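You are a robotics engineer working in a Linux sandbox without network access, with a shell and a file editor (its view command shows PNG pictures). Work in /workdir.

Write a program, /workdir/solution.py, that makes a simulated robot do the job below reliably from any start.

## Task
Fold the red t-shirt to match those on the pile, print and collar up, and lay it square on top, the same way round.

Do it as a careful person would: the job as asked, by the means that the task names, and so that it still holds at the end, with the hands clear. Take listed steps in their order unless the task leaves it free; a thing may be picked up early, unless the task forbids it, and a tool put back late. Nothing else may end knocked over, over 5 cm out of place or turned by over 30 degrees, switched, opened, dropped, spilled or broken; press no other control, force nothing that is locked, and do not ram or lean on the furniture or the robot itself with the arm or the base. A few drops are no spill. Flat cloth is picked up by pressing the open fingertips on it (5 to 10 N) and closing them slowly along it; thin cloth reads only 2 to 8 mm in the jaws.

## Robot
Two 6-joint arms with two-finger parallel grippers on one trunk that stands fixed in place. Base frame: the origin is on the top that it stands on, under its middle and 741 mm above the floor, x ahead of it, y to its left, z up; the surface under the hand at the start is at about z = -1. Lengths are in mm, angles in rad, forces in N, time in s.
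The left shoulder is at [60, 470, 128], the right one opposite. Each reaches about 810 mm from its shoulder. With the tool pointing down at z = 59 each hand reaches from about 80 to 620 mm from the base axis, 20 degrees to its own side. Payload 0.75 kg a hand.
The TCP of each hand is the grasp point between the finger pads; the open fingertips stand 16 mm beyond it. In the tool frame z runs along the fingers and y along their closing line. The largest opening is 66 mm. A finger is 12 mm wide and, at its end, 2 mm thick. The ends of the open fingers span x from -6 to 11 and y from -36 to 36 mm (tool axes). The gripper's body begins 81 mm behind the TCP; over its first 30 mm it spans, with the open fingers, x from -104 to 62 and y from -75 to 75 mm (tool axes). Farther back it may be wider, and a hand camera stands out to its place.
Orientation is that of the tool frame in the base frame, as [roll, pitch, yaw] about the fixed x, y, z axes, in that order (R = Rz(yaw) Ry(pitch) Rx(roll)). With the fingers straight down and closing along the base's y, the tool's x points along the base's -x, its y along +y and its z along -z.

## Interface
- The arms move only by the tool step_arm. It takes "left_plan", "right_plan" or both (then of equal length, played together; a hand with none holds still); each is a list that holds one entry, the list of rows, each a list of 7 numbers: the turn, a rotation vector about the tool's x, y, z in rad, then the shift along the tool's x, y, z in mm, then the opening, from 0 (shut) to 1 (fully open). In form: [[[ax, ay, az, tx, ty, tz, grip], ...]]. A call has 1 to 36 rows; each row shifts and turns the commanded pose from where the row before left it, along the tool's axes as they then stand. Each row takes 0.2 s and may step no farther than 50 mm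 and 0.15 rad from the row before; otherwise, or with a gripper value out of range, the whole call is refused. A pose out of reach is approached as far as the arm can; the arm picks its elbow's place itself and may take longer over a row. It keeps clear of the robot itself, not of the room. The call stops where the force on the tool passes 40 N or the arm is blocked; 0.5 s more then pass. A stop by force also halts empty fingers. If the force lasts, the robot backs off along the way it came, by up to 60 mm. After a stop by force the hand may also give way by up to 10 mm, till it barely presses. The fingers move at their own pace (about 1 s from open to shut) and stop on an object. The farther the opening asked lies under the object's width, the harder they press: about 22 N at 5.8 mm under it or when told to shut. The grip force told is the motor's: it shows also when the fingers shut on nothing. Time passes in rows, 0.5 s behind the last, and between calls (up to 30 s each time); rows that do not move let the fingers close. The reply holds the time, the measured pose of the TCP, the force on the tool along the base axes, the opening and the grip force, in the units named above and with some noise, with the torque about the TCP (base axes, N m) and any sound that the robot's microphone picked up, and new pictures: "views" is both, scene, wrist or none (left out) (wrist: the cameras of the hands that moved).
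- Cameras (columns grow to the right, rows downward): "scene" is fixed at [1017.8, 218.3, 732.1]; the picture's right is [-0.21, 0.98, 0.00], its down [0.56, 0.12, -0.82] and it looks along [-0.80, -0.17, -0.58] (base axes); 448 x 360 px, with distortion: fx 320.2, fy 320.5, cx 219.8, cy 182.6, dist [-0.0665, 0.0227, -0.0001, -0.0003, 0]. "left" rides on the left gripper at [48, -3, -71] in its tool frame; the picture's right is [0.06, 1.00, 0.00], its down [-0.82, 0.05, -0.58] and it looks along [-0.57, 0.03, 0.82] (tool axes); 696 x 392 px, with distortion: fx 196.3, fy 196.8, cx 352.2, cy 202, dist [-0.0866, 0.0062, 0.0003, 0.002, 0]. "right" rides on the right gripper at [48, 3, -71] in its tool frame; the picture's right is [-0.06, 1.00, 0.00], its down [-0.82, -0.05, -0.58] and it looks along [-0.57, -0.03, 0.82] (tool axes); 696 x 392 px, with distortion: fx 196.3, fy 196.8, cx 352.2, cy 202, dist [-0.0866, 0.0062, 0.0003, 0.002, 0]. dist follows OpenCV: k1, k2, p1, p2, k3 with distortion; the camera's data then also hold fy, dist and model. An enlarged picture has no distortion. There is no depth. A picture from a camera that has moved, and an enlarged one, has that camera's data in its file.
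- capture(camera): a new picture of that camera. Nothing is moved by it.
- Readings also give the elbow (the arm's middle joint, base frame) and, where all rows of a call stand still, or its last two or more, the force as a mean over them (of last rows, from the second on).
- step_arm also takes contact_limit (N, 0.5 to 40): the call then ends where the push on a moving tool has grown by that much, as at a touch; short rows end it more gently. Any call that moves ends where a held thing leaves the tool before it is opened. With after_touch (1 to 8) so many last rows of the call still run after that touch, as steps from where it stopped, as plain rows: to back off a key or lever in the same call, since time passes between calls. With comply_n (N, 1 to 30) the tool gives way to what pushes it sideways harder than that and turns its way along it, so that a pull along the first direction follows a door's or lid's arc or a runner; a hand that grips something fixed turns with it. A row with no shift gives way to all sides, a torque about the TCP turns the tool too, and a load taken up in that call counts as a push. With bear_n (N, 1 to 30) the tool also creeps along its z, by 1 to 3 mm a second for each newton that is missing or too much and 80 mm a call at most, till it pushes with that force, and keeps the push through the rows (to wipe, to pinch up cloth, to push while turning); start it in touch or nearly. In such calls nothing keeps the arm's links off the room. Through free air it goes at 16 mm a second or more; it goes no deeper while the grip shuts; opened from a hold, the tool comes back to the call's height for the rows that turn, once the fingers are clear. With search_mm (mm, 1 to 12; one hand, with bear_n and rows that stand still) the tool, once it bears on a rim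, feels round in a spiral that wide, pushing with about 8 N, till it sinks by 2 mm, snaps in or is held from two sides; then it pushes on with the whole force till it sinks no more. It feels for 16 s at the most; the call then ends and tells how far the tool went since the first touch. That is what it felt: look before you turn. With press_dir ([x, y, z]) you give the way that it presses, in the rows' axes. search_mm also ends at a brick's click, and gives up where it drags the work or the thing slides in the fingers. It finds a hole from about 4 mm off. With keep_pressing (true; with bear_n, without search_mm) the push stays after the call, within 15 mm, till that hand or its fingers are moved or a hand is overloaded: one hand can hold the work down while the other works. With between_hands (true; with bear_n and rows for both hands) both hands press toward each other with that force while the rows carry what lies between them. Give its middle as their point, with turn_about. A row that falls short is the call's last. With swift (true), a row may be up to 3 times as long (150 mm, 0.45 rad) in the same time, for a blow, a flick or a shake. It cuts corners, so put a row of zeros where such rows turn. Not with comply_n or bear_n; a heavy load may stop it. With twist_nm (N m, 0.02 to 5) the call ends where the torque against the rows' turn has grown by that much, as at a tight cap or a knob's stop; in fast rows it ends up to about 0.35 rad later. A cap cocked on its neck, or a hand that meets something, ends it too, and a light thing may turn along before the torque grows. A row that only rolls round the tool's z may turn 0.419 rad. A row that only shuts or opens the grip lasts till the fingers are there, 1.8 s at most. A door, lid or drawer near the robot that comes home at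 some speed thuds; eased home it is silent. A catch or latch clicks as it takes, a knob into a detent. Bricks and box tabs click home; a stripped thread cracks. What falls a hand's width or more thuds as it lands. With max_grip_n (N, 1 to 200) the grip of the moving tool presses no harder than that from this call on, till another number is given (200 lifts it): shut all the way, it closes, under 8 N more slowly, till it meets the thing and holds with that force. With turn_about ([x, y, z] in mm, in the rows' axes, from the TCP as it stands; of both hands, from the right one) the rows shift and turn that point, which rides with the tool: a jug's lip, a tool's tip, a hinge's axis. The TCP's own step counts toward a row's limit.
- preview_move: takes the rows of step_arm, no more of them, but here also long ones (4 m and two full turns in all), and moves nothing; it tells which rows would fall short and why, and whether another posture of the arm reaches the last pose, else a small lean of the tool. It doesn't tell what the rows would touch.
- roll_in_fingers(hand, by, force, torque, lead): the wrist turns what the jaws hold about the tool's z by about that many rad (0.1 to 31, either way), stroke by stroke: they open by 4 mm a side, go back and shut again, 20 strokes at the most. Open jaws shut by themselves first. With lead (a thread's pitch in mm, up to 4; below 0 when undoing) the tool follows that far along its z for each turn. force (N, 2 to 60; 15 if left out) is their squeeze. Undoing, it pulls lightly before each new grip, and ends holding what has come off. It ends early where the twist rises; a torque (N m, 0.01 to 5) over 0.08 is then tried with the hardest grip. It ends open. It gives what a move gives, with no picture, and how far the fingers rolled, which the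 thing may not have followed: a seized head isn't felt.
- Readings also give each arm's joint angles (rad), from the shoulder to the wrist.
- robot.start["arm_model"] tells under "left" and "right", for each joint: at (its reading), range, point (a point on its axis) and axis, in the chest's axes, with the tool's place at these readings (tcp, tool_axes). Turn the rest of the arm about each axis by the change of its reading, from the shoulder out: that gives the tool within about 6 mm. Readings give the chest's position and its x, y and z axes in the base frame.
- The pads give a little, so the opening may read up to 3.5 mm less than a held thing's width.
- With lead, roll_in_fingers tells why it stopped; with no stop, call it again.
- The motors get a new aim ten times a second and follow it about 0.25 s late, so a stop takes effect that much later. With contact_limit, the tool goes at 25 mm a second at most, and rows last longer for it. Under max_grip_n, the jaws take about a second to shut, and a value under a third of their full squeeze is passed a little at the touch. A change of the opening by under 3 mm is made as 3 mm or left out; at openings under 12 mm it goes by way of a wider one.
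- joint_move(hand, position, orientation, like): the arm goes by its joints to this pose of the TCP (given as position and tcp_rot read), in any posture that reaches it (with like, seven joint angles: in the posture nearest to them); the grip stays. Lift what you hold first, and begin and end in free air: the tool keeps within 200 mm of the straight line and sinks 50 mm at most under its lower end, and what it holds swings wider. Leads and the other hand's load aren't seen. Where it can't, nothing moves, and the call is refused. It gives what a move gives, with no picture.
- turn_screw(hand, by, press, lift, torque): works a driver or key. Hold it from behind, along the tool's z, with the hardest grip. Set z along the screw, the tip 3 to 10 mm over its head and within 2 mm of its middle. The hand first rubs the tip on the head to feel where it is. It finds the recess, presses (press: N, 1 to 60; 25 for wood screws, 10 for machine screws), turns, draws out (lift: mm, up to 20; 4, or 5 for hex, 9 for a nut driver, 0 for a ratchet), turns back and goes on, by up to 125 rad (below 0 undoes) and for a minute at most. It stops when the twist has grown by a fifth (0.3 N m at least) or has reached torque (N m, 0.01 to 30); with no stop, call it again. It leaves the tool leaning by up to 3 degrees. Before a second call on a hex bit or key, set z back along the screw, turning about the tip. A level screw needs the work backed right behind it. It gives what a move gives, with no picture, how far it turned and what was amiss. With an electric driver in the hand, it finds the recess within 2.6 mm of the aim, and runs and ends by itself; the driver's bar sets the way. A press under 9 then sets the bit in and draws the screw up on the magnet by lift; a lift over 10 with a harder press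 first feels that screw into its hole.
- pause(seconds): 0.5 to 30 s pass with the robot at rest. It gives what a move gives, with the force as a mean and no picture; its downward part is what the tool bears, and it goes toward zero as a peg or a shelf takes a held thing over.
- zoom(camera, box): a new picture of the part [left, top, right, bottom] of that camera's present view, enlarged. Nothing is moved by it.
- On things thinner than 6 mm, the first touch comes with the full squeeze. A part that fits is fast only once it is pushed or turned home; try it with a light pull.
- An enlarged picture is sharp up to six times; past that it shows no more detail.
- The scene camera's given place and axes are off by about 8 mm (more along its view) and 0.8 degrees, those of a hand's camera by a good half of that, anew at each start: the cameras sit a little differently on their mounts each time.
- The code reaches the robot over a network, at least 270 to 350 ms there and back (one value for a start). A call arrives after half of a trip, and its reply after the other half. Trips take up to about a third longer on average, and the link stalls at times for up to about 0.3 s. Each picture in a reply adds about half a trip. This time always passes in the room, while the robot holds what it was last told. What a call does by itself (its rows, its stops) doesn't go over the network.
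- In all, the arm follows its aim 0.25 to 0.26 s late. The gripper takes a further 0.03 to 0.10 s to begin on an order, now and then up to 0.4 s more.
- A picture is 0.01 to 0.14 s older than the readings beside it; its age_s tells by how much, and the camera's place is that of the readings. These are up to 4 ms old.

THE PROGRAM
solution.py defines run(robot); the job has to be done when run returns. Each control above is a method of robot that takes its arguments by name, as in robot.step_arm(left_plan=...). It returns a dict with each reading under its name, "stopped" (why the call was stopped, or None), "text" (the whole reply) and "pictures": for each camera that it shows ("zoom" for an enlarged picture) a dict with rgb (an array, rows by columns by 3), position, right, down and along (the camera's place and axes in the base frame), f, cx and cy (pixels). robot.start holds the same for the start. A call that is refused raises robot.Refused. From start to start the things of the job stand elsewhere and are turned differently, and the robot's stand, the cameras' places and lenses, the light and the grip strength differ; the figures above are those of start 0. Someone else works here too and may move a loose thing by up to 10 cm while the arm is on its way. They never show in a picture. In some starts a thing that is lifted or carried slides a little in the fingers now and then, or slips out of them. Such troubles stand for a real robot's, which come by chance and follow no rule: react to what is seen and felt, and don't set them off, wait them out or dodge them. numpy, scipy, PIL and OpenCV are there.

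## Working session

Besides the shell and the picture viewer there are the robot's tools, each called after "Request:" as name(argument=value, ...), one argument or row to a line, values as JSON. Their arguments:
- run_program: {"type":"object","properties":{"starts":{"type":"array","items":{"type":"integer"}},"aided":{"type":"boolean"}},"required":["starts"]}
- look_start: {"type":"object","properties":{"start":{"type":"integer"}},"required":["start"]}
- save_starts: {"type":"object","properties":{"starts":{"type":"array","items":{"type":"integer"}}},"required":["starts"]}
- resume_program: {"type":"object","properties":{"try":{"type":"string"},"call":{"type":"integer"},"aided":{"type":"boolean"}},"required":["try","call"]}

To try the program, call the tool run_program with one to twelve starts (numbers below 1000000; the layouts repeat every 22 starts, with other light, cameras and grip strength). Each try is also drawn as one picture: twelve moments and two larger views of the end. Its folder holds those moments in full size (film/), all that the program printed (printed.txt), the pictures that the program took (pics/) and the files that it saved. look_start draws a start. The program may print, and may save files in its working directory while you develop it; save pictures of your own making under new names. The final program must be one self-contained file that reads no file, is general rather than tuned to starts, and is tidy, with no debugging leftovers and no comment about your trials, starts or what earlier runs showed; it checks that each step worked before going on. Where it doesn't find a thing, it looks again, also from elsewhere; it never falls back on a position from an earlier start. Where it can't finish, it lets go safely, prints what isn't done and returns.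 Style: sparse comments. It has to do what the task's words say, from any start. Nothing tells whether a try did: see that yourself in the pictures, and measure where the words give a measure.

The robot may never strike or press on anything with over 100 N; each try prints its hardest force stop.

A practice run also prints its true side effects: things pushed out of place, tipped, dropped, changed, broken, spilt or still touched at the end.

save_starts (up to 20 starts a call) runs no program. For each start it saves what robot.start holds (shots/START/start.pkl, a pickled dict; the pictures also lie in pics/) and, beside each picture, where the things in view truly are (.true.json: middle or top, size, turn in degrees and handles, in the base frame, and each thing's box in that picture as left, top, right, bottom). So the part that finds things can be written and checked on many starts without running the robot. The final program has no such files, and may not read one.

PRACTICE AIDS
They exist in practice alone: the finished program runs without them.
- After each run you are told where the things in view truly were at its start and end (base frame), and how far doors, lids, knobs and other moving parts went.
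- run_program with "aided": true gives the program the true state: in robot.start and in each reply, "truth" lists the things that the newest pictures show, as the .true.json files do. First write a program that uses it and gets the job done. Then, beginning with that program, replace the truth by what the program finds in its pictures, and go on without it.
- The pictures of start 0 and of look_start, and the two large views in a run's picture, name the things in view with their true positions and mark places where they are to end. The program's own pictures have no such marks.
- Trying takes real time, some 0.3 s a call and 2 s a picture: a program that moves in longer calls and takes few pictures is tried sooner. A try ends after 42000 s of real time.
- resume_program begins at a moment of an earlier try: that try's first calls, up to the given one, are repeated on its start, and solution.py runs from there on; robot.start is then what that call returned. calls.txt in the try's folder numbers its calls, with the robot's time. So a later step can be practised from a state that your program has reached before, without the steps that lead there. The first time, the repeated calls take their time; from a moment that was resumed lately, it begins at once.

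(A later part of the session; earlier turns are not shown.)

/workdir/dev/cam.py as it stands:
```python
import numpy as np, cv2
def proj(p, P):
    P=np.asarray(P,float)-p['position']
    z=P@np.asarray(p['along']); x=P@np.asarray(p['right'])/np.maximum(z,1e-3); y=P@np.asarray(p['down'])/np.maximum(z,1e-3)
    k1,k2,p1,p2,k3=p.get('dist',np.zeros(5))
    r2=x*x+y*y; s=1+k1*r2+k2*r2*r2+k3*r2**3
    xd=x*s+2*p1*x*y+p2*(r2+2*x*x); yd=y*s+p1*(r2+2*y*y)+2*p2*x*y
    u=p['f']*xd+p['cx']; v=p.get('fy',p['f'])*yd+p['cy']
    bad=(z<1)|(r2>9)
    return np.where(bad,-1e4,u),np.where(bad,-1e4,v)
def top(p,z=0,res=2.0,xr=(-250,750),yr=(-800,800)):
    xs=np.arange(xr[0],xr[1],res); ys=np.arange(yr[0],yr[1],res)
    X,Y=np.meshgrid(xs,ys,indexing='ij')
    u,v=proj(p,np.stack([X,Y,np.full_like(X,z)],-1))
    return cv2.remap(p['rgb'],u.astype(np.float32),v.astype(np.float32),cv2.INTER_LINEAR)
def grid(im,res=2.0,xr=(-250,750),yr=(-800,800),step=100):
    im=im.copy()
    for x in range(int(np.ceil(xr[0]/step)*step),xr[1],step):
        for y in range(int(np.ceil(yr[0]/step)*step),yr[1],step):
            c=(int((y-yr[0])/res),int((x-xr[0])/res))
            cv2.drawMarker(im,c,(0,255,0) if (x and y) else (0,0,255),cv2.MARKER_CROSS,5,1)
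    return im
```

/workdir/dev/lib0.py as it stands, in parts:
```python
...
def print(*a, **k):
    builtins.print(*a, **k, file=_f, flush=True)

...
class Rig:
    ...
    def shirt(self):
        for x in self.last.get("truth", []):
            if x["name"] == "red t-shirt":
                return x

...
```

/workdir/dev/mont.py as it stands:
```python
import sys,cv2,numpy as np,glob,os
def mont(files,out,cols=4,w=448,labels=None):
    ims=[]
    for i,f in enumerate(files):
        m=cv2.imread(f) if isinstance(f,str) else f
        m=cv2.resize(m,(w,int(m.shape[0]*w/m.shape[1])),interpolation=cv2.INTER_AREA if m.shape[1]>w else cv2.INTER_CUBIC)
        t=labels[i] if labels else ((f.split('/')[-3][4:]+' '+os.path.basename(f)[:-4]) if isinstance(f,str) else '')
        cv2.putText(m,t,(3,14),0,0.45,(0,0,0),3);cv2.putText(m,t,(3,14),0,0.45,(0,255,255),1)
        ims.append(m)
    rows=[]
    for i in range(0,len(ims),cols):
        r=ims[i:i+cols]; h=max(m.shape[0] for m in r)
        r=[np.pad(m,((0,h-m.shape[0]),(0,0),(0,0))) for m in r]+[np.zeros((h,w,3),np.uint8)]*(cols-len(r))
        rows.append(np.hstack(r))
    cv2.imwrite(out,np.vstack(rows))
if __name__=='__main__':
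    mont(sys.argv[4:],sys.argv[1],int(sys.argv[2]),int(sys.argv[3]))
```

View /workdir/pics/a.png

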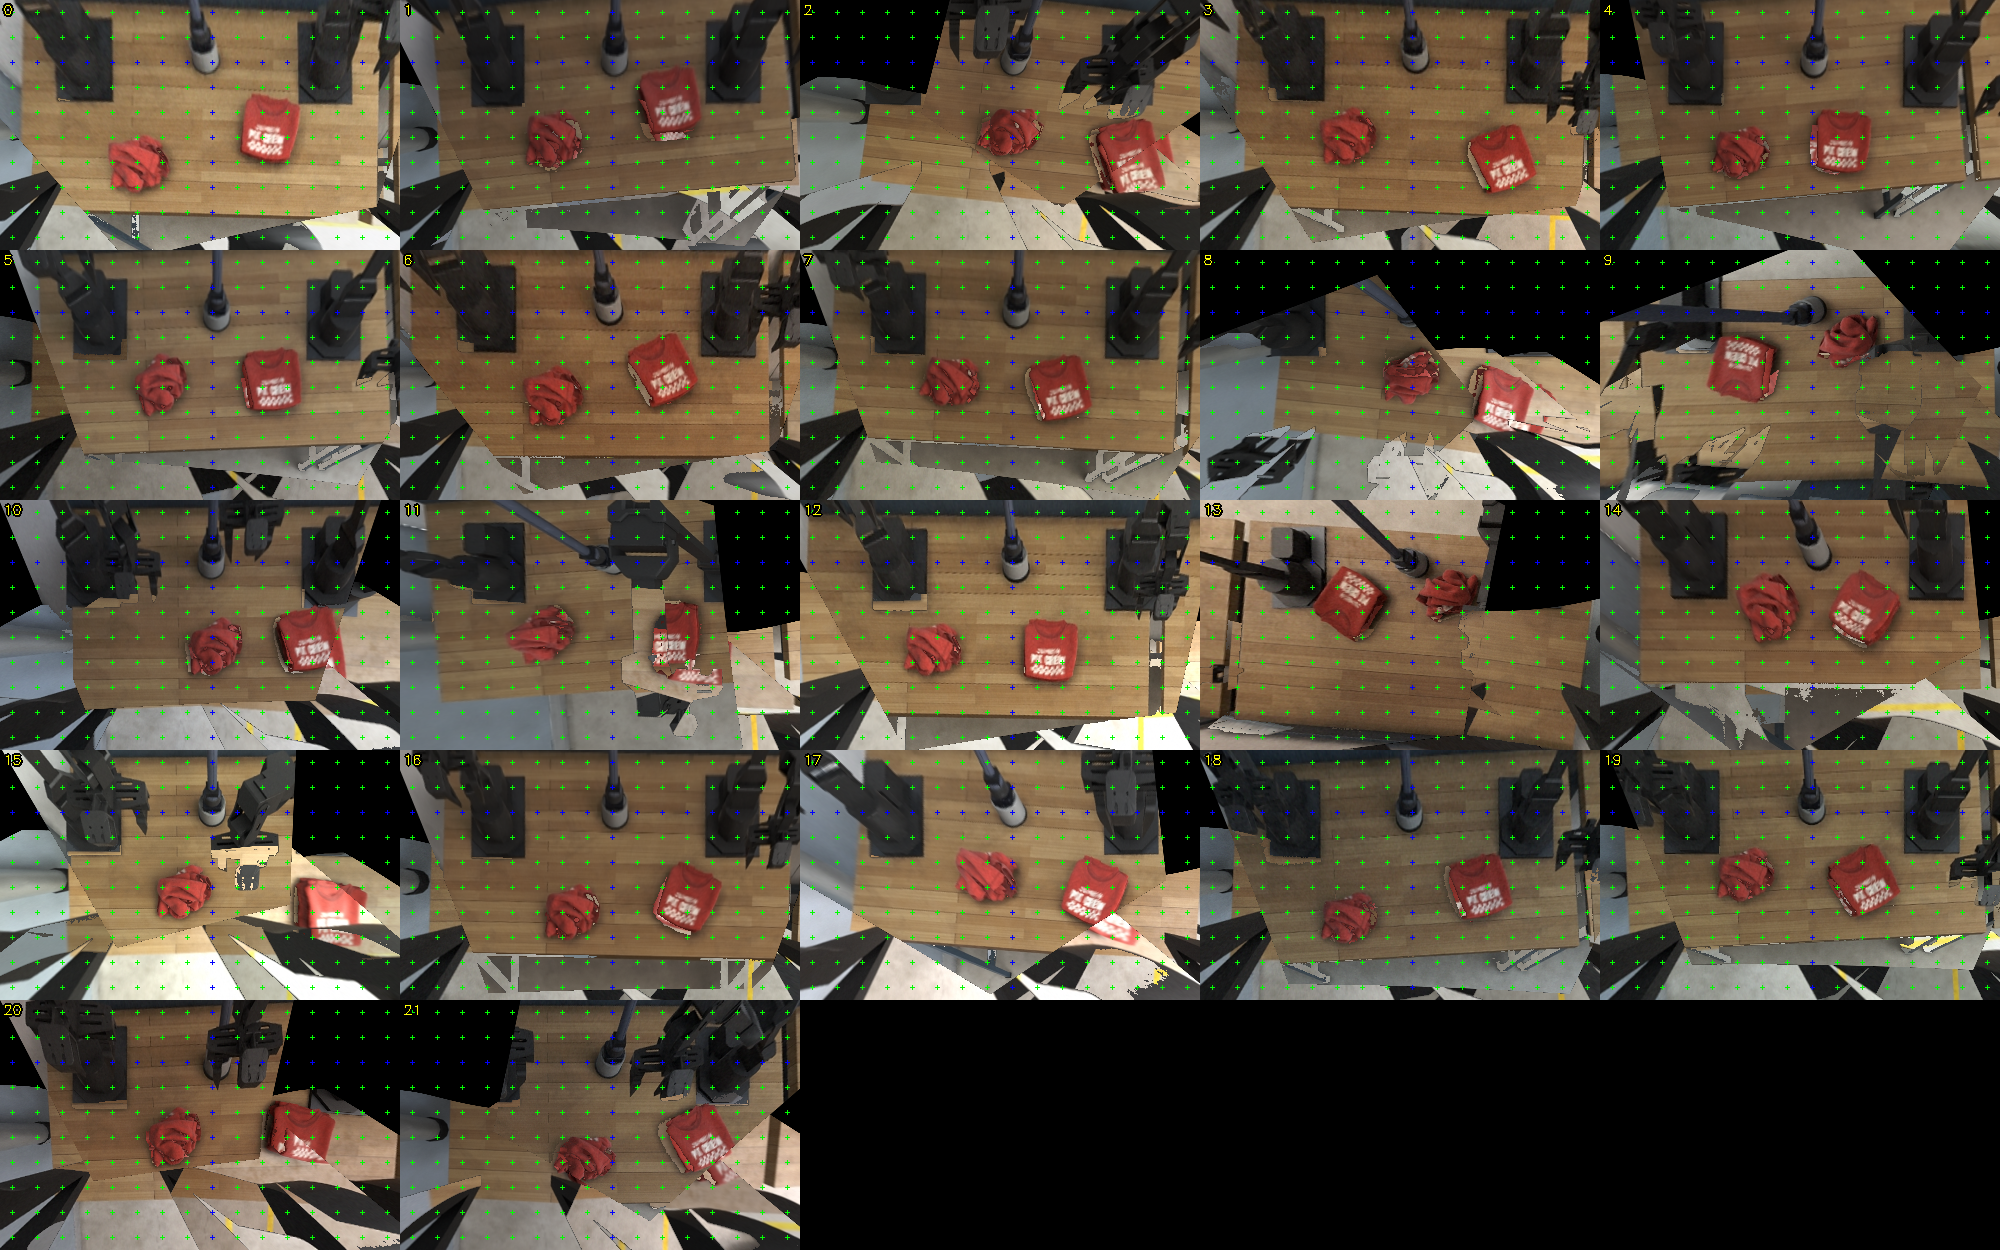

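```bash
cd /workdir; cat >> dev/cam.py <<'EOF'
import pickle
def load(run):
    L=pickle.load(open(f'/workdir/runs/{run}/log.pkl','rb'))
    for tag,o,c in L:
        for p in o.get('pictures',{}).values():
            if 'jpg' in p: p['rgb']=cv2.imdecode(p.pop('jpg'),1)[...,::-1].copy()
    return L
EOF
python3 -c "
import sys; sys.path.insert(0,'dev')
from cam import *
from mont import mont
L=load('006_start54')
ims=[];lab=[]
kw=dict(res=1.5,xr=(-100,650),yr=(-700,500))
def hp(t):
    g=np.log(t.astype(np.float32).mean(2)+5)
    h=cv2.GaussianBlur(g,(0,0),1)-cv2.GaussianBlur(g,(0,0),12)
    return cv2.cvtColor(np.clip(128+h*900,0,255).astype(np.uint8),cv2.COLOR_GRAY2BGR)
for i,c in [(1,'scene'),(2,'zoom'),(7,'right'),(9,'right'),(14,'right'),(22,'right'),(35,'right'),(35,'left')]:
    t=top(L[i][1]['pictures'][c],**kw)
    ims+=[hp(t) if i<30 else t[...,::-1].copy()];lab+=[f'{i} {c}']
mont(ims,'pics/a.png',2,800,lab)
"
```

```text
(no output)
```

View /workdir/pics/a.png

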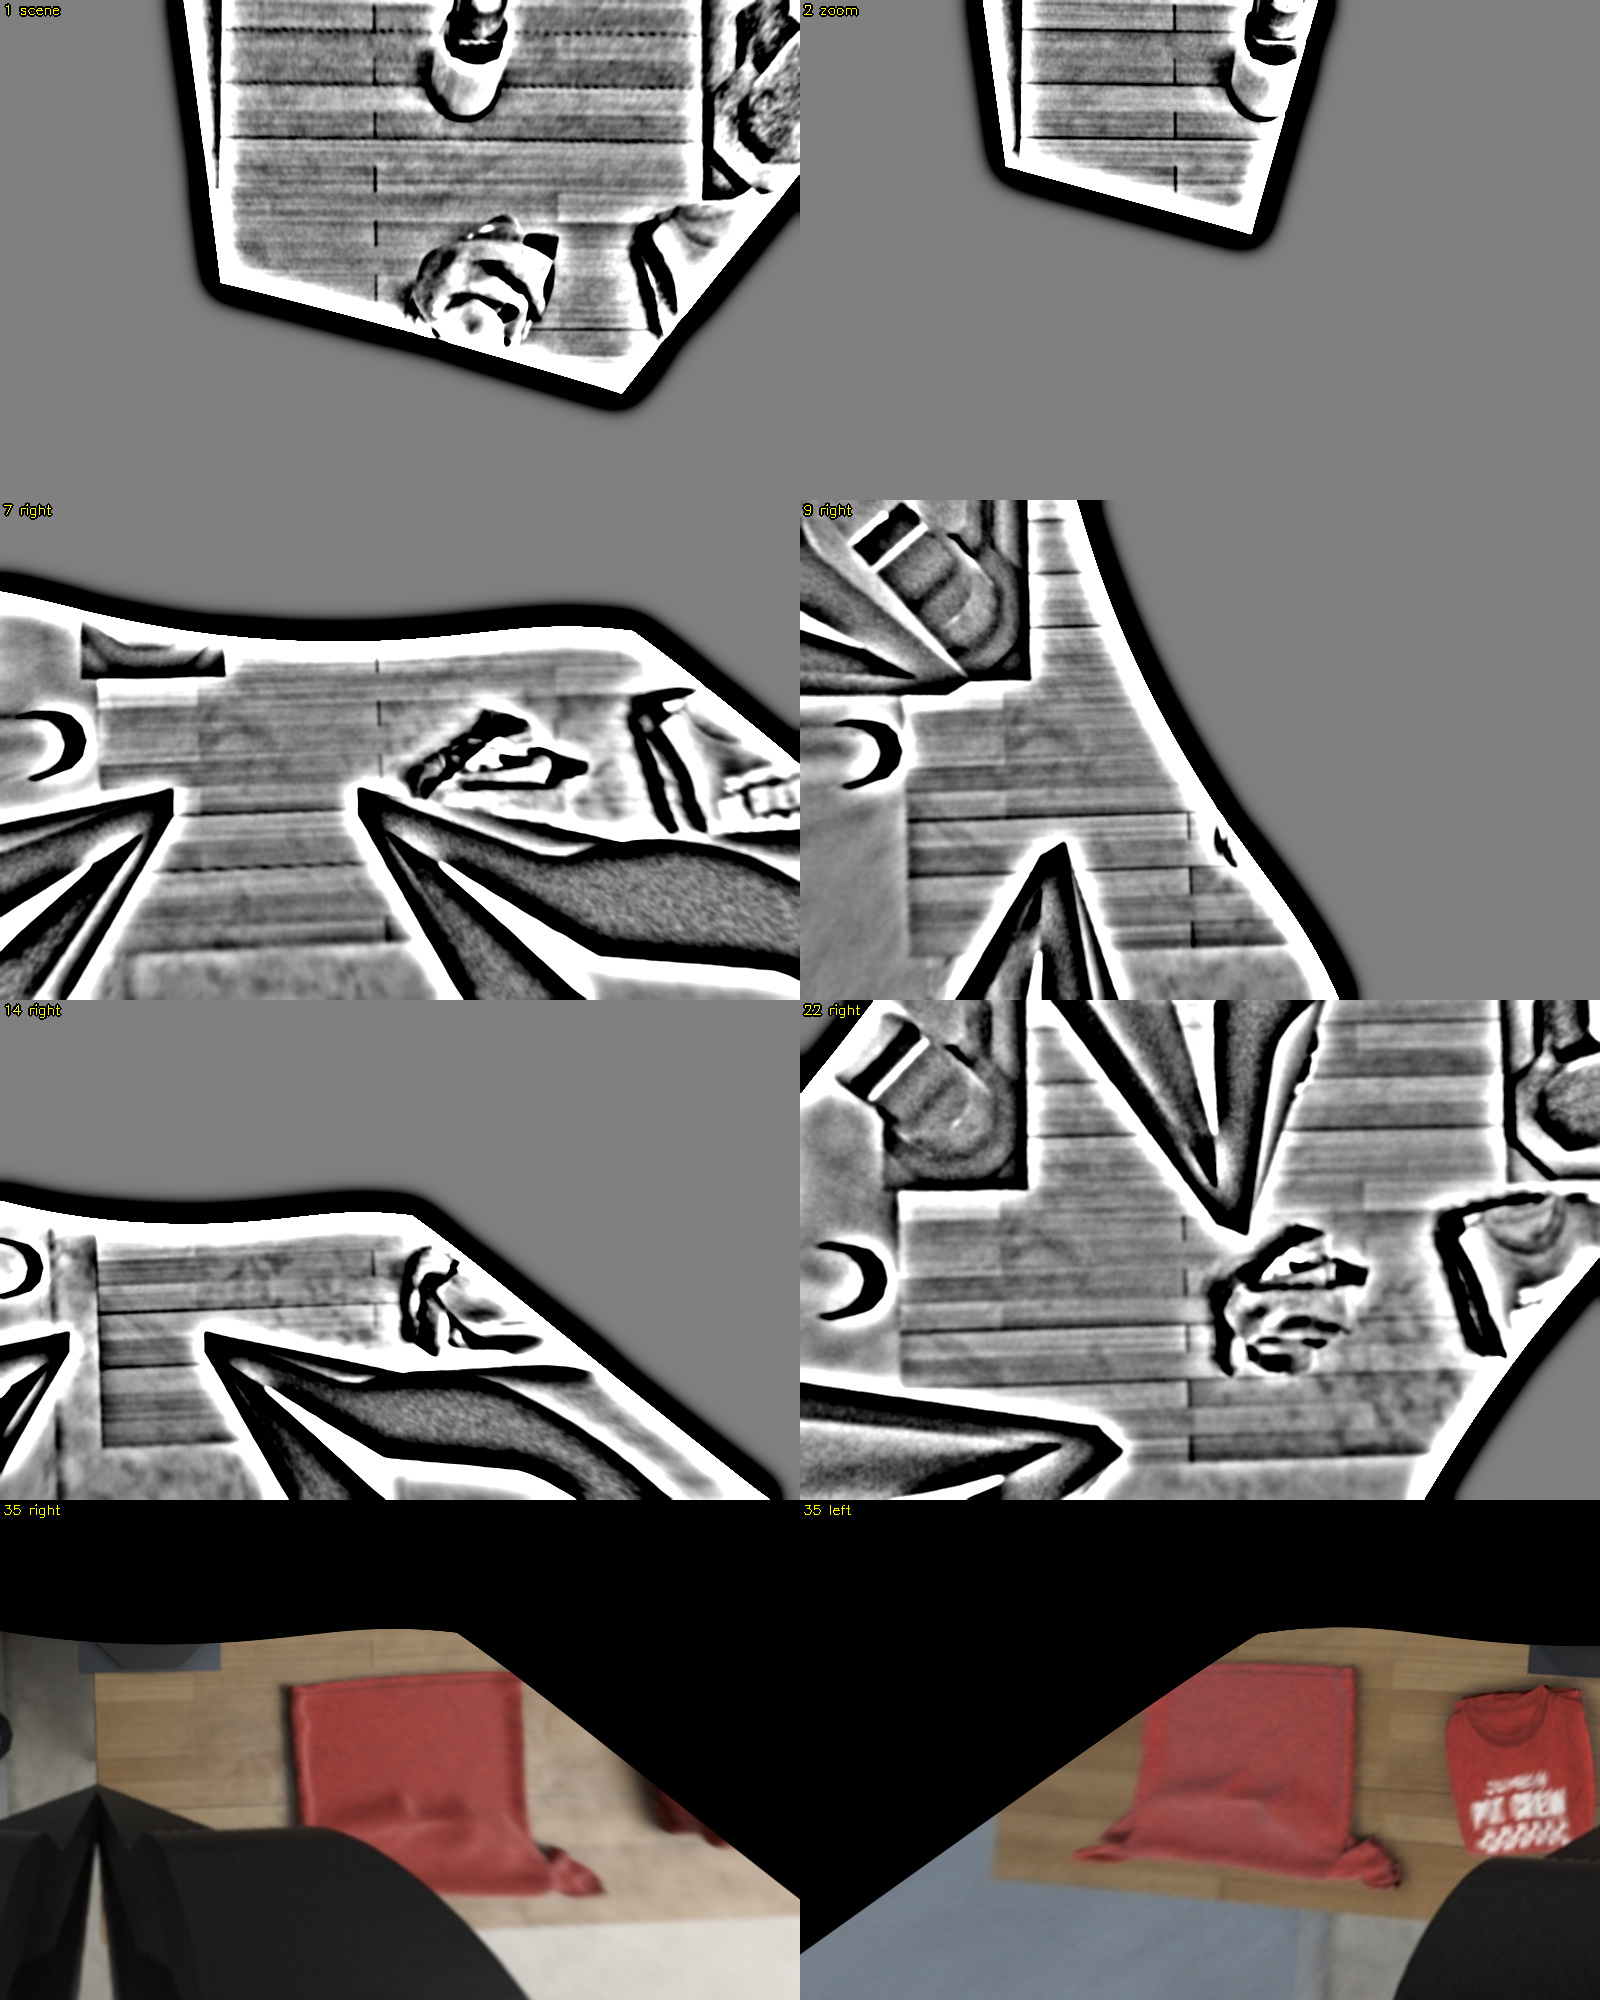

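```bash
cd /workdir; python3 -c "
import sys,glob; sys.path.insert(0,'dev')
from cam import *
from mont import mont
fs=glob.glob('shots/*/pics/*.png')+glob.glob('runs/006*/pics/0[23][0-9]_*.png')
H=np.zeros((200,250)); H2=np.zeros((200,250))
for f in fs:
    m=cv2.GaussianBlur(cv2.imread(f).astype(np.float32),(0,0),1)[::2,::2]+8
    a=np.log(m[...,2]/m[...,1]).ravel(); b=np.log(m[...,1]/m[...,0]).ravel()
    H+=np.histogram2d(b,a,[200,250],[[-.6,1.0],[-.4,1.6]])[0]
    H2+=np.histogram2d(m[...,2].ravel()-8,a-0.5*b,[200,250],[[0,256],[-.4,1.6]])[0]
o=[]
for h in (H,H2):
    im=cv2.applyColorMap((np.log1p(h)/np.log1p(h.max())*255).astype(np.uint8),cv2.COLORMAP_TURBO); im=cv2.resize(im,None,fx=2.4,fy=2.4)
    for a in np.arange(-.4,1.6,.2): x=int((a+.4)/2*600); cv2.line(im,(x,0),(x,480),(90,90,90),1); cv2.putText(im,f'{a:.1f}',(x,12),0,.4,(255,255,255))
    for k in range(8): y=k*60; cv2.line(im,(0,y),(600,y),(90,90,90),1); cv2.putText(im,f'{-.6+.2*k:.1f}' if h is H else str(k*32),(0,y),0,.4,(255,255,255))
    o.append(im)
cv2.imwrite('pics/a.png',np.hstack(o))
"
```

```text
(no output)
```

View /workdir/pics/a.png

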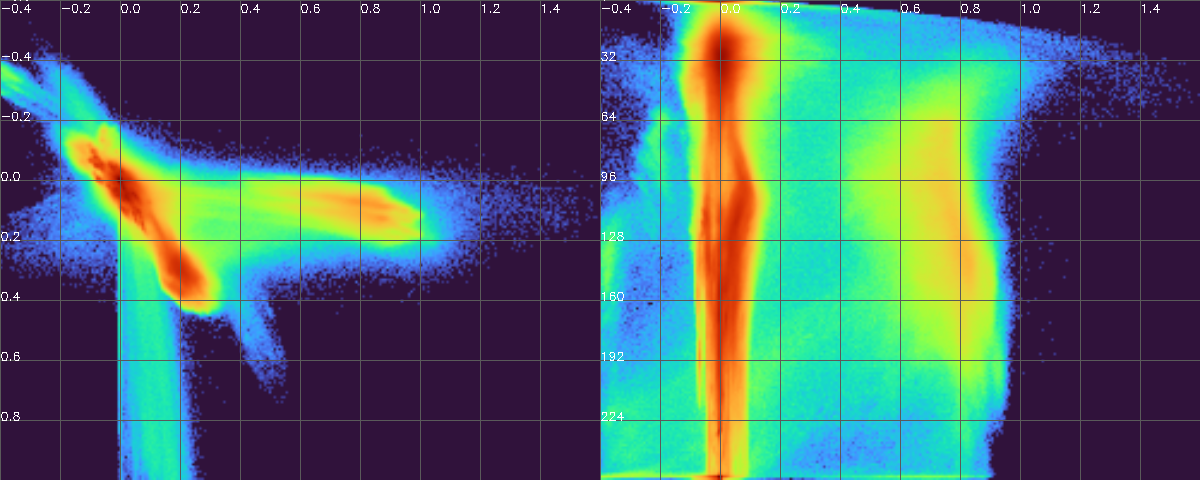

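```bash
cd /workdir; cat > dev/ba.py <<'EOF'
import sys,time; sys.path.insert(0,'/workdir/dev')
from cam import *
from scipy.spatial.transform import Rotation as Rot
RES=2.5; X0,Y0=-150,-700; NX,NY=320,540
GX,GY=np.meshgrid(X0+RES*np.arange(NX),Y0+RES*np.arange(NY),indexing='ij')
def axes(p): return np.stack([p['right'],p['down'],p['along']],1)
def setpose(p,pos,R):
    q=dict(p); q['position']=pos; q['right'],q['down'],q['along']=R.T; return q
def wood(rgb):
    m=cv2.GaussianBlur(rgb.astype(np.float32),(0,0),1.5)+8
    a=np.log(m[...,0]/m[...,1]); b=np.log(m[...,1]/m[...,2])
    w=(a+b>0.25)&(abs(a-0.6*b-0.03)<0.13)&(m[...,0]>55)
    return cv2.erode(cv2.morphologyEx(w.astype(np.uint8),cv2.MORPH_CLOSE,np.ones((3,3))),np.ones((5,5)))
def grain(p,z0):
    P=np.stack([GX,GY,np.full_like(GX,z0)],-1)
    u,v=proj(p,P); u=u.astype(np.float32); v=v.astype(np.float32)
    d=P-p['position']; steep=-d[...,2]/np.linalg.norm(d,axis=-1)
    w=cv2.remap(p['wood'],u,v,cv2.INTER_NEAREST)*(steep>0.5)
    w=cv2.erode(w.astype(np.uint8),np.ones((7,7))).astype(np.float32)
    g=np.log(cv2.remap(p['rgb'].astype(np.float32).mean(2),u,v,cv2.INTER_LINEAR)+5)
    bl=lambda s: cv2.GaussianBlur(g*w,(0,0),s)/(cv2.GaussianBlur(w,(0,0),s)+1e-6)
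    return np.clip(bl(0.8)-bl(5),-.12,.12)*w,w
def match(A,B,S,Hh=16):
    both=A[1]*B[1]; cov=cv2.blur(both,(2*Hh,2*Hh))
    out=[]
    Bp=np.pad(B[0],S)
    for i in range(Hh,NX-Hh,20):
        for j in range(Hh,NY-Hh,20):
            if cov[i,j]<0.8: continue
            r=cv2.matchTemplate(Bp[i-Hh:i+Hh+2*S,j-Hh:j+Hh+2*S],A[0][i-Hh:i+Hh,j-Hh:j+Hh],cv2.TM_CCORR_NORMED)
            a,b=np.unravel_index(r.argmax(),r.shape)
            if r[a,b]<0.5 or r[a,b]>0.999 or min(a,b)<2 or max(a,b)>2*S-2: continue
            q=r[a-1:a+2,b-1:b+2].astype(float)
            H=-np.array([[q[0,1]+q[2,1]-2*q[1,1],(q[2,2]+q[0,0]-q[0,2]-q[2,0])/4],[0,q[1,0]+q[1,2]-2*q[1,1]]]); H[1,0]=H[0,1]
            if np.linalg.eigvalsh(H)[0]<2e-3: continue
            d=np.linalg.solve(H,[(q[2,1]-q[0,1])/2,(q[1,2]-q[1,0])/2]).clip(-1,1)
            out.append((i,j,i+a-S+d[0],j+b-S+d[1],*np.linalg.cholesky(H/(1.05-r[a,b])).T.ravel()))
    return np.array(out).reshape(-1,8)
def rays(p,ij,z0):
    P=np.c_[X0+RES*ij[:,0],Y0+RES*ij[:,1],np.full(len(ij),z0)]
    return (P-p['position'])@axes(p)
def allmatches(V,z0,S):
    G=[grain(p,z0) for p in V]; M=[]
    for a in range(len(V)):
        for b in range(a):
            m=match(G[a],G[b],S)
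            if len(m)>=3: M.append(np.c_[np.full(len(m),a),np.full(len(m),b),rays(V[a],m[:,:2],z0),rays(V[b],m[:,2:4],z0),m[:,4:]])
    return np.vstack(M)
def hit(pos,R,r,z0):
    d=np.einsum('nij,nj->ni',R,r); s=(z0-pos[:,2])/d[:,2]; d=d*s[:,None]
    Pm=np.zeros((len(d),2,3)); Pm[:,0,0]=Pm[:,1,1]=1; Pm[:,:,2]=-d[:,:2]/d[:,2:]
    K=np.stack([np.cross(e,d) for e in np.eye(3)],-1)
    return (pos+d)[:,:2],np.concatenate([Pm,Pm@K],-1)
def solve(V0,x,M,z0,sig,grp,scales):
    import scipy.sparse as sp
    a,b=M[:,0].astype(int),M[:,1].astype(int); W=M[:,8:].reshape(-1,2,2); n=len(M)
    P0=np.array([p['position'] for p in V0]); R0=np.array([axes(p) for p in V0])
    for c in scales:
        pos=P0+x[grp,:3]; R=Rot.from_rotvec(x[grp,3:]).as_matrix()@R0
        ga,Ja=hit(pos[a],R[a],M[:,2:5],z0); gb,Jb=hit(pos[b],R[b],M[:,5:8],z0)
        e=np.einsum('nij,nj->ni',W,ga-gb); w=1/np.sqrt(1+(e**2).sum(1)/c**2)/(1.0*max(1,c/2))
        J=np.concatenate([W@Ja,-W@Jb],-1)*w[:,None,None]
        cols=np.concatenate([grp[a][:,None]*6+np.arange(6),grp[b][:,None]*6+np.arange(6)],1)
        Js=sp.csr_matrix((J.ravel(),(np.repeat(np.arange(2*n),12),np.repeat(cols,2,0).ravel())),shape=(2*n,x.size))
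        H=(Js.T@Js).toarray()+np.diag(1/sig.ravel()**2)
        x=x-np.linalg.solve(H,Js.T@(e*w[:,None]).ravel()+(x/sig**2).ravel()).reshape(x.shape)
    return x,np.linalg.norm(e,axis=1)
if __name__=='__main__':
  for run in sys.argv[1:]:
    L=load(run); V0=[];info=[]
    sh=[t for t in L[0][1]['truth'] if t['name']=='red t-shirt'][0]; z0=sh['centre'][2]-30
    for i,(tag,o,c) in enumerate(L[:25]):
        for k,p in o['pictures'].items():
            if k=='scene' and i!=1: continue
            p['wood']=wood(p['rgb']); V0.append(p); info.append((i,k,{a:b for a,b in o.items() if a.startswith(k)}))
    grp=np.array([0 if k in('scene','zoom') else n+1 for n,(i,k,o) in enumerate(info)])
    x=np.zeros((len(V0)+1,6)); sig=np.tile([6,6,6,.04,.04,.04],(len(x),1)); sig[0]=[6,6,6,.01,.01,.01]
    V=V0
    for S,sc in ((18,[30,20,10,10,5,5,3,3,2,2]),(6,[3,2,2,1,1,1]),(4,[1,1,.5,.5,.5])):
        t=time.time(); M=allmatches(V,z0,S); x,e=solve(V0,x,M,z0,sig,grp,sc)
        V=[setpose(p,p['position']+x[g,:3],Rot.from_rotvec(x[g,3:]).as_matrix()@axes(p)) for p,g in zip(V0,grp)]
        print(run,len(M),np.percentile(e,[50,75,90]).round(2),round(time.time()-t,1))
    cnt=[int((((M[:,0]==n)|(M[:,1]==n))&(e<1)).sum()) for n in range(len(V))]
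    pickle.dump(dict(x=x[grp],M=M,e=e,info=info,cnt=cnt,z0=z0,V0=[{k:v for k,v in p.items() if k not in('rgb','wood')} for p in V0]),open(f'/workdir/dev/ba_{run}.pkl','wb'))
EOF
export OMP_NUM_THREADS=1; python3 dev/ba.py 006_start54 006_start17 006_start2 006_start76 & python3 dev/ba.py 006_start10 006_start8 006_start15 006_start39; wait; python3 -c "
import pickle,numpy as np
np.set_printoptions(suppress=True,linewidth=200)
D=[pickle.load(open(f'dev/ba_006_start{s}.pkl','rb')) for s in (54,10,17)]
for hand in ['scene','right']:
  for n,(i,k,o) in enumerate(D[0]['info']):
    if k==hand: print(i,k[0],' | '.join(' '.join(f'{v:5.1f}' for v in [*d['x'][n,:3],*np.degrees(d['x'][n,3:])])+f' {d[\"cnt\"][n]:4d}' for d in D))
"
```

```text
006_start10 10259 [0.56 0.98 2.03] 3.0
006_start10 11438 [0.43 0.75 1.2 ] 5.2
006_start10 11547 [0.41 0.74 1.18] 4.9
006_start8 8903 [0.74 1.39 3.23] 2.6
006_start8 10795 [0.47 0.79 1.24] 4.9
006_start8 11528 [0.44 0.77 1.26] 4.8
006_start15 11601 [0.59 1.07 2.43] 2.8
006_start15 9682 [0.44 0.72 1.19] 4.7
006_start15 10897 [0.42 0.69 1.03] 4.8
006_start39 8331 [0.64 1.11 2.18] 2.4
006_start39 9680 [0.42 0.73 1.23] 4.3
006_start39 9816 [0.4  0.71 1.19] 4.1
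006_start54 8450 [0.57 1.04 2.11] 2.7
006_start54 9695 [0.44 0.76 1.17] 4.8
006_start54 9818 [0.41 0.72 1.15] 4.5
006_start17 9574 [0.56 1.   2.17] 2.7
006_start17 9952 [0.4  0.67 1.07] 4.7
006_start17 10121 [0.38 0.66 1.01] 4.5
006_start2 12212 [0.68 1.24 2.64] 2.9
006_start2 11381 [0.39 0.67 1.07] 5.1
006_start2 12630 [0.37 0.65 1.08] 5.2
006_start76 11178 [0.57 1.07 2.35] 2.8
006_start76 10983 [0.41 0.71 1.12] 4.8
006_start76 11731 [0.38 0.66 1.05] 4.7
1 s -28.1   4.9 -17.7   0.7   0.7  -0.1  532 | -12.8   5.2 -17.1   0.1   0.5  -0.2 1236 |  -8.9  -3.8 -11.8  -0.4   0.0  -0.1  846
0 r   7.1   0.9   0.3   0.5   0.7  -1.7  493 |   0.4   0.5  -1.2   0.4   0.7  -1.4  523 |   0.6  -3.4   2.3  -0.6   1.0   1.9  604
1 r   3.4  12.1  -1.5   0.3   0.0  -1.6  231 |   0.1   7.8  -2.7   0.5   0.3  -1.2  152 |   4.8   3.4   0.9   0.5   0.8   2.1  359
7 r   5.8   3.7  -1.1   0.5   0.6  -1.7  676 |   1.1   1.3  -2.2   0.5   0.8  -1.3  717 |   2.2  -8.8   0.8  -1.0   1.0   1.9  555
8 r   4.3   9.3  -1.6   0.7   0.7  -1.7  700 |   1.1   3.8  -2.4   0.6   0.8  -1.4  791 |   6.4  -3.7   1.7  -0.9   0.9   1.6  640
9 r   1.9  -2.9  -1.1   0.1   0.8  -1.6  584 |  -0.1  -0.2  -2.0   0.4   1.0  -1.2  689 |  -3.7  -3.3   0.5  -1.0   1.3   2.4  540
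10 r   4.1   4.0  -1.5   0.4   0.6  -1.7  424 |  -0.6   0.5  -2.0   0.6   0.7  -1.3  486 |  -1.8  -3.8   2.6  -0.8   1.0   1.7  582
11 r   2.7   3.6   0.4   0.5   0.4  -1.8  250 |  -1.8   2.3  -0.8   0.4   0.4  -1.5  244 |   0.8  -5.0   7.1  -0.8   1.3   1.8  372
12 r  -2.1   2.9  -0.4   0.4  -0.3  -1.7  184 |  -3.9   0.6  -1.4   0.5   0.3  -1.4  189 |   0.7  -4.9   1.0  -0.5   1.9   2.0  264
13 r   3.3   6.2  -2.0   0.5   0.3  -1.6  407 |  -1.3   2.9  -2.7   0.6   0.4  -1.3  438 |   1.7  -1.9   1.3  -0.4   0.8   2.0  523
14 r   2.5   8.5  -0.3   0.5   0.3  -1.8  227 |  -0.5   6.6  -1.3   0.4   0.6  -1.5  203 |   1.0   1.4   5.0   0.1   1.0   1.9  386
15 r  -6.8  -2.2  -1.3   0.6   0.5  -1.8  109 |  -4.6   1.9  -2.2   0.9   0.7  -1.5  135 |  -5.9   4.2   2.0   0.4   1.3   2.4  220
16 r  -5.2   0.4  -0.6   0.4   0.4  -1.9   60 |  -3.4   1.9  -1.5   1.2   0.6  -1.5   74 |  -4.5   4.8   1.4   0.4   1.4   1.9  175
17 r  -8.2  -3.5  -0.7   0.5   0.5  -1.9  160 |  -6.0   1.1  -2.2   0.7   0.9  -1.4  219 |  -9.7   2.2   3.5   0.3   1.4   1.8  221
18 r  -2.1  -9.6  -1.9   0.0   1.0  -1.5  712 |  -1.1  -5.1  -1.7   0.4   1.1  -1.1  786 |  -1.9  -5.9  -2.1  -1.3   1.4   2.0  675
19 r  -0.9 -11.0   0.4   0.1   1.1  -1.6  573 |   0.4  -5.3  -0.0   0.4   1.4  -1.3  593 |  -3.0  -6.2   2.3  -1.6   1.1   2.0  551
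20 r   7.1  -2.2   1.7   0.5   0.7  -1.8  333 |   3.2  -2.7   1.0   0.5   1.1  -1.4  354 |   1.2  -9.4   0.9  -1.7   0.3   1.9  425
21 r   2.7  -1.5  -0.5   1.1   0.9  -1.3  329 |  -0.6  -1.9  -3.3   1.0   1.0  -1.1  367 |   1.4  -7.2  -4.0  -1.9   0.6   1.3  427
22 r  -4.7  -6.8  -8.8   0.6   1.6  -1.4  884 |  -0.7  -3.2  -6.2   0.8   1.6  -1.0  853 |  -3.8   0.6  -5.0  -1.7   0.5   2.1  917
23 r  -5.6  -5.9  -1.8   0.1   1.2  -1.6  696 |  -2.5  -2.3  -2.6   0.5   1.2  -1.2  805 |  -3.5   1.4   1.5  -0.5   1.1   2.0  515
24 r   6.1   4.0  -1.1   0.4   0.6  -1.7  656 |   1.9   2.1  -1.6   0.4   0.9  -1.4  725 |   2.9  -5.0   1.1  -1.1   1.0   1.7  559
```

```bash
cd /workdir; cat > dev/ba2.py <<'EOF'
from ba import *
from scipy.optimize import least_squares
np.set_printoptions(suppress=True,linewidth=220,precision=1)
UPPER, FORE, WRIST, CRANK = 305.9, 300.0, 200.0, 0.196
def chain(h,q):
    s=-1 if h=='left' else 1
    p=np.array([60,-470*s,128.]); R=Rot.from_euler('z',s*q[0]).as_matrix()
    pts=[p,p]; ax=[R[:,2],R[:,1]]
    p=p+R@Rot.from_euler('y',q[1]+CRANK).as_matrix()@[0,0,UPPER]; pts+=[p]; ax+=[R[:,1]]
    R=R@Rot.from_euler('y',q[1]+q[3]).as_matrix(); p=p+R[:,2]*FORE; pts+=[p]*3; ax+=[R[:,2]]
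    R=R@Rot.from_euler('z',s*q[4]).as_matrix(); ax+=[R[:,1]]
    R=R@Rot.from_euler('y',q[5]).as_matrix(); ax+=[R[:,2]]
    return np.array(pts),np.array(ax),p+WRIST*R[:,2]
def basis(h,o,p,at=None,mode=1):
    q=o[h+'_joint angles']; pts,ax,tcp=chain(h,q); at=p['position'] if at is None else at
    Jq=np.c_[np.cross(ax,at-pts),ax].T
    T=Rot.from_euler('xyz',o[h+'_tcp_rot']).as_matrix()
    Jc=np.kron(np.eye(2),T)
    com=[(pts[1]+pts[2])/2,(pts[2]+pts[3])/2,pts[3]+0.4*(tcp-pts[3])]; ms=[.8,.75,.6]
    tau=[sum(m*np.cross(c-pts[j],[0,0,-1])@ax[j] for m,c in zip(ms[k:],com[k:]))/500 for j,k in ((1,0),(2,1),(4,2))]
    Jg=Jq[:,[1,2,4]]*tau
    Jb=np.c_[np.eye(6)[:,:3],np.c_[np.cross(np.eye(3)[:2],at-pts[0]),np.eye(3)[:2]].T]
    qq=np.array(q)[[0,1,3,4,5,6]]-[.5,0,1.3,0,1.7,.7]
    return np.c_[Jq,Jc,Jg,Jb,Jq*qq]
SIG={'cam':[0]*6+[5]*3+[.03]*3+[0]*14,'joint':[.02]*6+[3]*3+[.006]*3+[0]*14,'+grav':[.02]*6+[3]*3+[.006]*3+[.02,.03,.1]+[0]*11,'+base':[.02]*6+[3]*3+[.006]*3+[.02,.03,.1]+[3,3,3,.01,.01]+[0]*6,'+scale':[.02]*6+[3]*3+[.006]*3+[.02,.03,.1]+[0]*5+[.01]*6}
if __name__=='__main__':
 for s in (54,10,17,2,76,8,15,39):
    d=pickle.load(open(f'/workdir/dev/ba_006_start{s}.pkl','rb')); M=d['M'][d['e']<1]; V0=d['V0']; z0=d['z0']
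    K=26; B=np.zeros((len(V0),6,2*K+7))
    for n,(i,k,o) in enumerate(d['info']):
        if k in('scene','zoom'): B[n,:,-7:-1]=np.eye(6)
        else: B[n,:,(0 if k=='left' else K):][:,:K]=basis(k,o,V0[n])
        B[n,2,-1]=-1
    a,b=M[:,0].astype(int),M[:,1].astype(int); W=M[:,8:].reshape(-1,2,2)
    P0=np.array([p['position'] for p in V0]); R0=np.array([axes(p) for p in V0])
    line=f'{s}: '
    for name,sg in SIG.items():
        sig=np.array(sg*2+[8]*3+[.012]*3+[.5])+1e-7; t=np.zeros(len(sig))
        for it in range(8):
            x=B@t; pos=P0+x[:,:3]; R=Rot.from_rotvec(x[:,3:]).as_matrix()@R0
            ga,Ja=hit(pos[a],R[a],M[:,2:5],z0); gb,Jb=hit(pos[b],R[b],M[:,5:8],z0)
            e=np.einsum('nij,nj->ni',W,ga-gb); J=(W@(Ja@B[a]-Jb@B[b])).reshape(-1,len(t))/20
            t-=np.linalg.solve(J.T@J+np.diag(1/sig**2),J.T@e.ravel()/20+t/sig**2)
        line+=f'{name} {np.percentile(np.linalg.norm(ga-gb,axis=1),[50,90])} '
        if name=='+grav':
            det=''.join(f'\n    q{np.degrees(u[:6])} cam{u[6:9]}{np.degrees(u[9:12])} g{np.degrees(u[12:15])}' for u in (t[:K],t[K:2*K]))+f' scene {t[-7:-4]} {np.degrees(t[-4:-1])}'
    print(line,det)
EOF
cd dev; python3 ba2.py
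```

```text
54: cam [ 4.1 10.4] joint [1.3 2.9] +grav [1.2 2.7] +base [0.9 2.3] +scale [1.1 2.8]  
    q[ 0.6 -1.  -0.2 -1.5  0.8 -3.5] cam[ 2.6 -1.4 -5.6][ 0.4  0.2 -0.3] g[0.3 0.7 3. ]
    q[-0.  -0.4  0.2  0.5  0.4  1. ] cam[-8.2 -0.9 -2. ][ 0.  -0.2  0.1] g[-0.1 -0.1  0.7] scene [-19.2   5.8  -4.1] [0.7 0.4 0.5]
10: cam [ 3.7 10.1] joint [1.1 2.6] +grav [1.1 2.5] +base [0.8 2. ] +scale [0.9 2.4]  
    q[ 0.6 -0.8 -0.1 -1.5  0.8 -4.1] cam[ 1.6 -0.5 -3.3][ 0.2 -0.3 -0.4] g[0.2 0.3 4. ]
    q[-0.1 -0.4  0.2  0.6  0.3  0.8] cam[-3.5 -0.7 -0.8][0.2 0.  0.1] g[-0.   0.2  0.5] scene [-7.1  8.2 -2. ] [0.1 0.2 0.2]
17: cam [ 6.8 16.4] joint [3.  6.2] +grav [2.9 6.2] +base [2.6 5.6] +scale [2.6 5.6]  
    q[-0.5 -1.5  0.3  0.3 -0.1  1.3] cam[-1.6  2.8  1.9][-0.3 -0.3  0.1] g[0.3 1.4 1.1]
    q[-0.4 -1.3  0.9  0.4  1.  -1.6] cam[ 0.7 -5.3 -6.1][ 0.2 -0.1 -0.1] g[0.4 0.6 0.3] scene [-1.9 -4.   0.2] [-0.3 -0.1 -0.7]
2: cam [10.7 25.1] joint [1.1 2.5] +grav [1.  2.4] +base [0.9 2.1] +scale [1.  2.3]  
    q[-0.7 -0.6  0.4  1.  -1.6 -0.7] cam[ 1.  -1.4  2.5][-0.3 -0.3 -0.1] g[0.2 0.  2.5]
    q[-0.7 -0.2  0.6  1.7 -0.7 -1.6] cam[ 0.8  0.  -1.9][-0.2 -0.1 -0.1] g[ 0.1  0.1 -0.4] scene [ 10.6 -10.8  11.6] [ 0.6 -0.3  0. ]
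76: cam [3.6 9.6] joint [1.1 2.6] +grav [1.  2.5] +base [0.8 2.3] +scale [1.  2.6]  
    q[ 0.6 -0.9  0.3 -1.6  0.5 -3.7] cam[-3.7  0.5  0.5][ 0.2  0.  -0.3] g[0.3 0.4 2.6]
    q[-0.1 -0.4  0.4  0.6  0.3  1. ] cam[-1.6  5.7  2.3][0.3 0.3 0. ] g[-0.  -0.4 -0.8] scene [-4.1  2.5  6.1] [ 0.   0.4 -0.1]
8: cam [12.2 31.5] joint [1.2 3. ] +grav [1.1 2.7] +base [0.9 2.2] +scale [1.  2.6]  
    q[ 0.5 -0.6  0.1 -2.3  0.1 -0.3] cam[-3.8  3.   4.2][ 0.2 -0.3 -0.1] g[ 0.2 -0.3  2.8]
    q[-1.2 -0.8  0.3  2.9 -0.2  2.2] cam[-0.4  1.5 -4.7][-0.3 -0.3  0.2] g[0.4 0.4 0.7] scene [ 0.3 -5.1 -2.6] [-0.2 -0.  -0.5]
15: cam [ 5.5 13.7] joint [1.  2.5] +grav [1.  2.5] +base [0.9 2.4] +scale [0.9 2.4]  
    q[ 0.1  0.  -0.   1.5 -0.1 -1.2] cam[2.9 0.2 1.4][ 0.  -0.4 -0.1] g[0.1 0.  2.3]
    q[ 0.4  0.5 -0.5 -0.1 -1.4 -0.4] cam[-6.4 -3.1 -0.6][-0.2  0.  -0. ] g[-0.2 -0.1 -1.4] scene [5.2 4.1 0.2] [0.3 0.1 0.4]
39: cam [ 5.7 14.3] joint [1.3 3.3] +grav [1.2 2.9] +base [1.  2.4] +scale [1.1 3. ]  
    q[-0.6 -0.3  0.3  0.3  0.1  1.4] cam[-4.1  5.9  1.2][-0.4  0.1  0.1] g[-0.1 -0.4  2.2]
    q[-0.5 -1.2  0.3  0.3  1.2 -2. ] cam[  8.    2.7 -11.5][-0.2  0.  -0.2] g[0.4 0.9 3.3] scene [  5.3 -17.   10.3] [-0.6 -0.1  0. ]
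```

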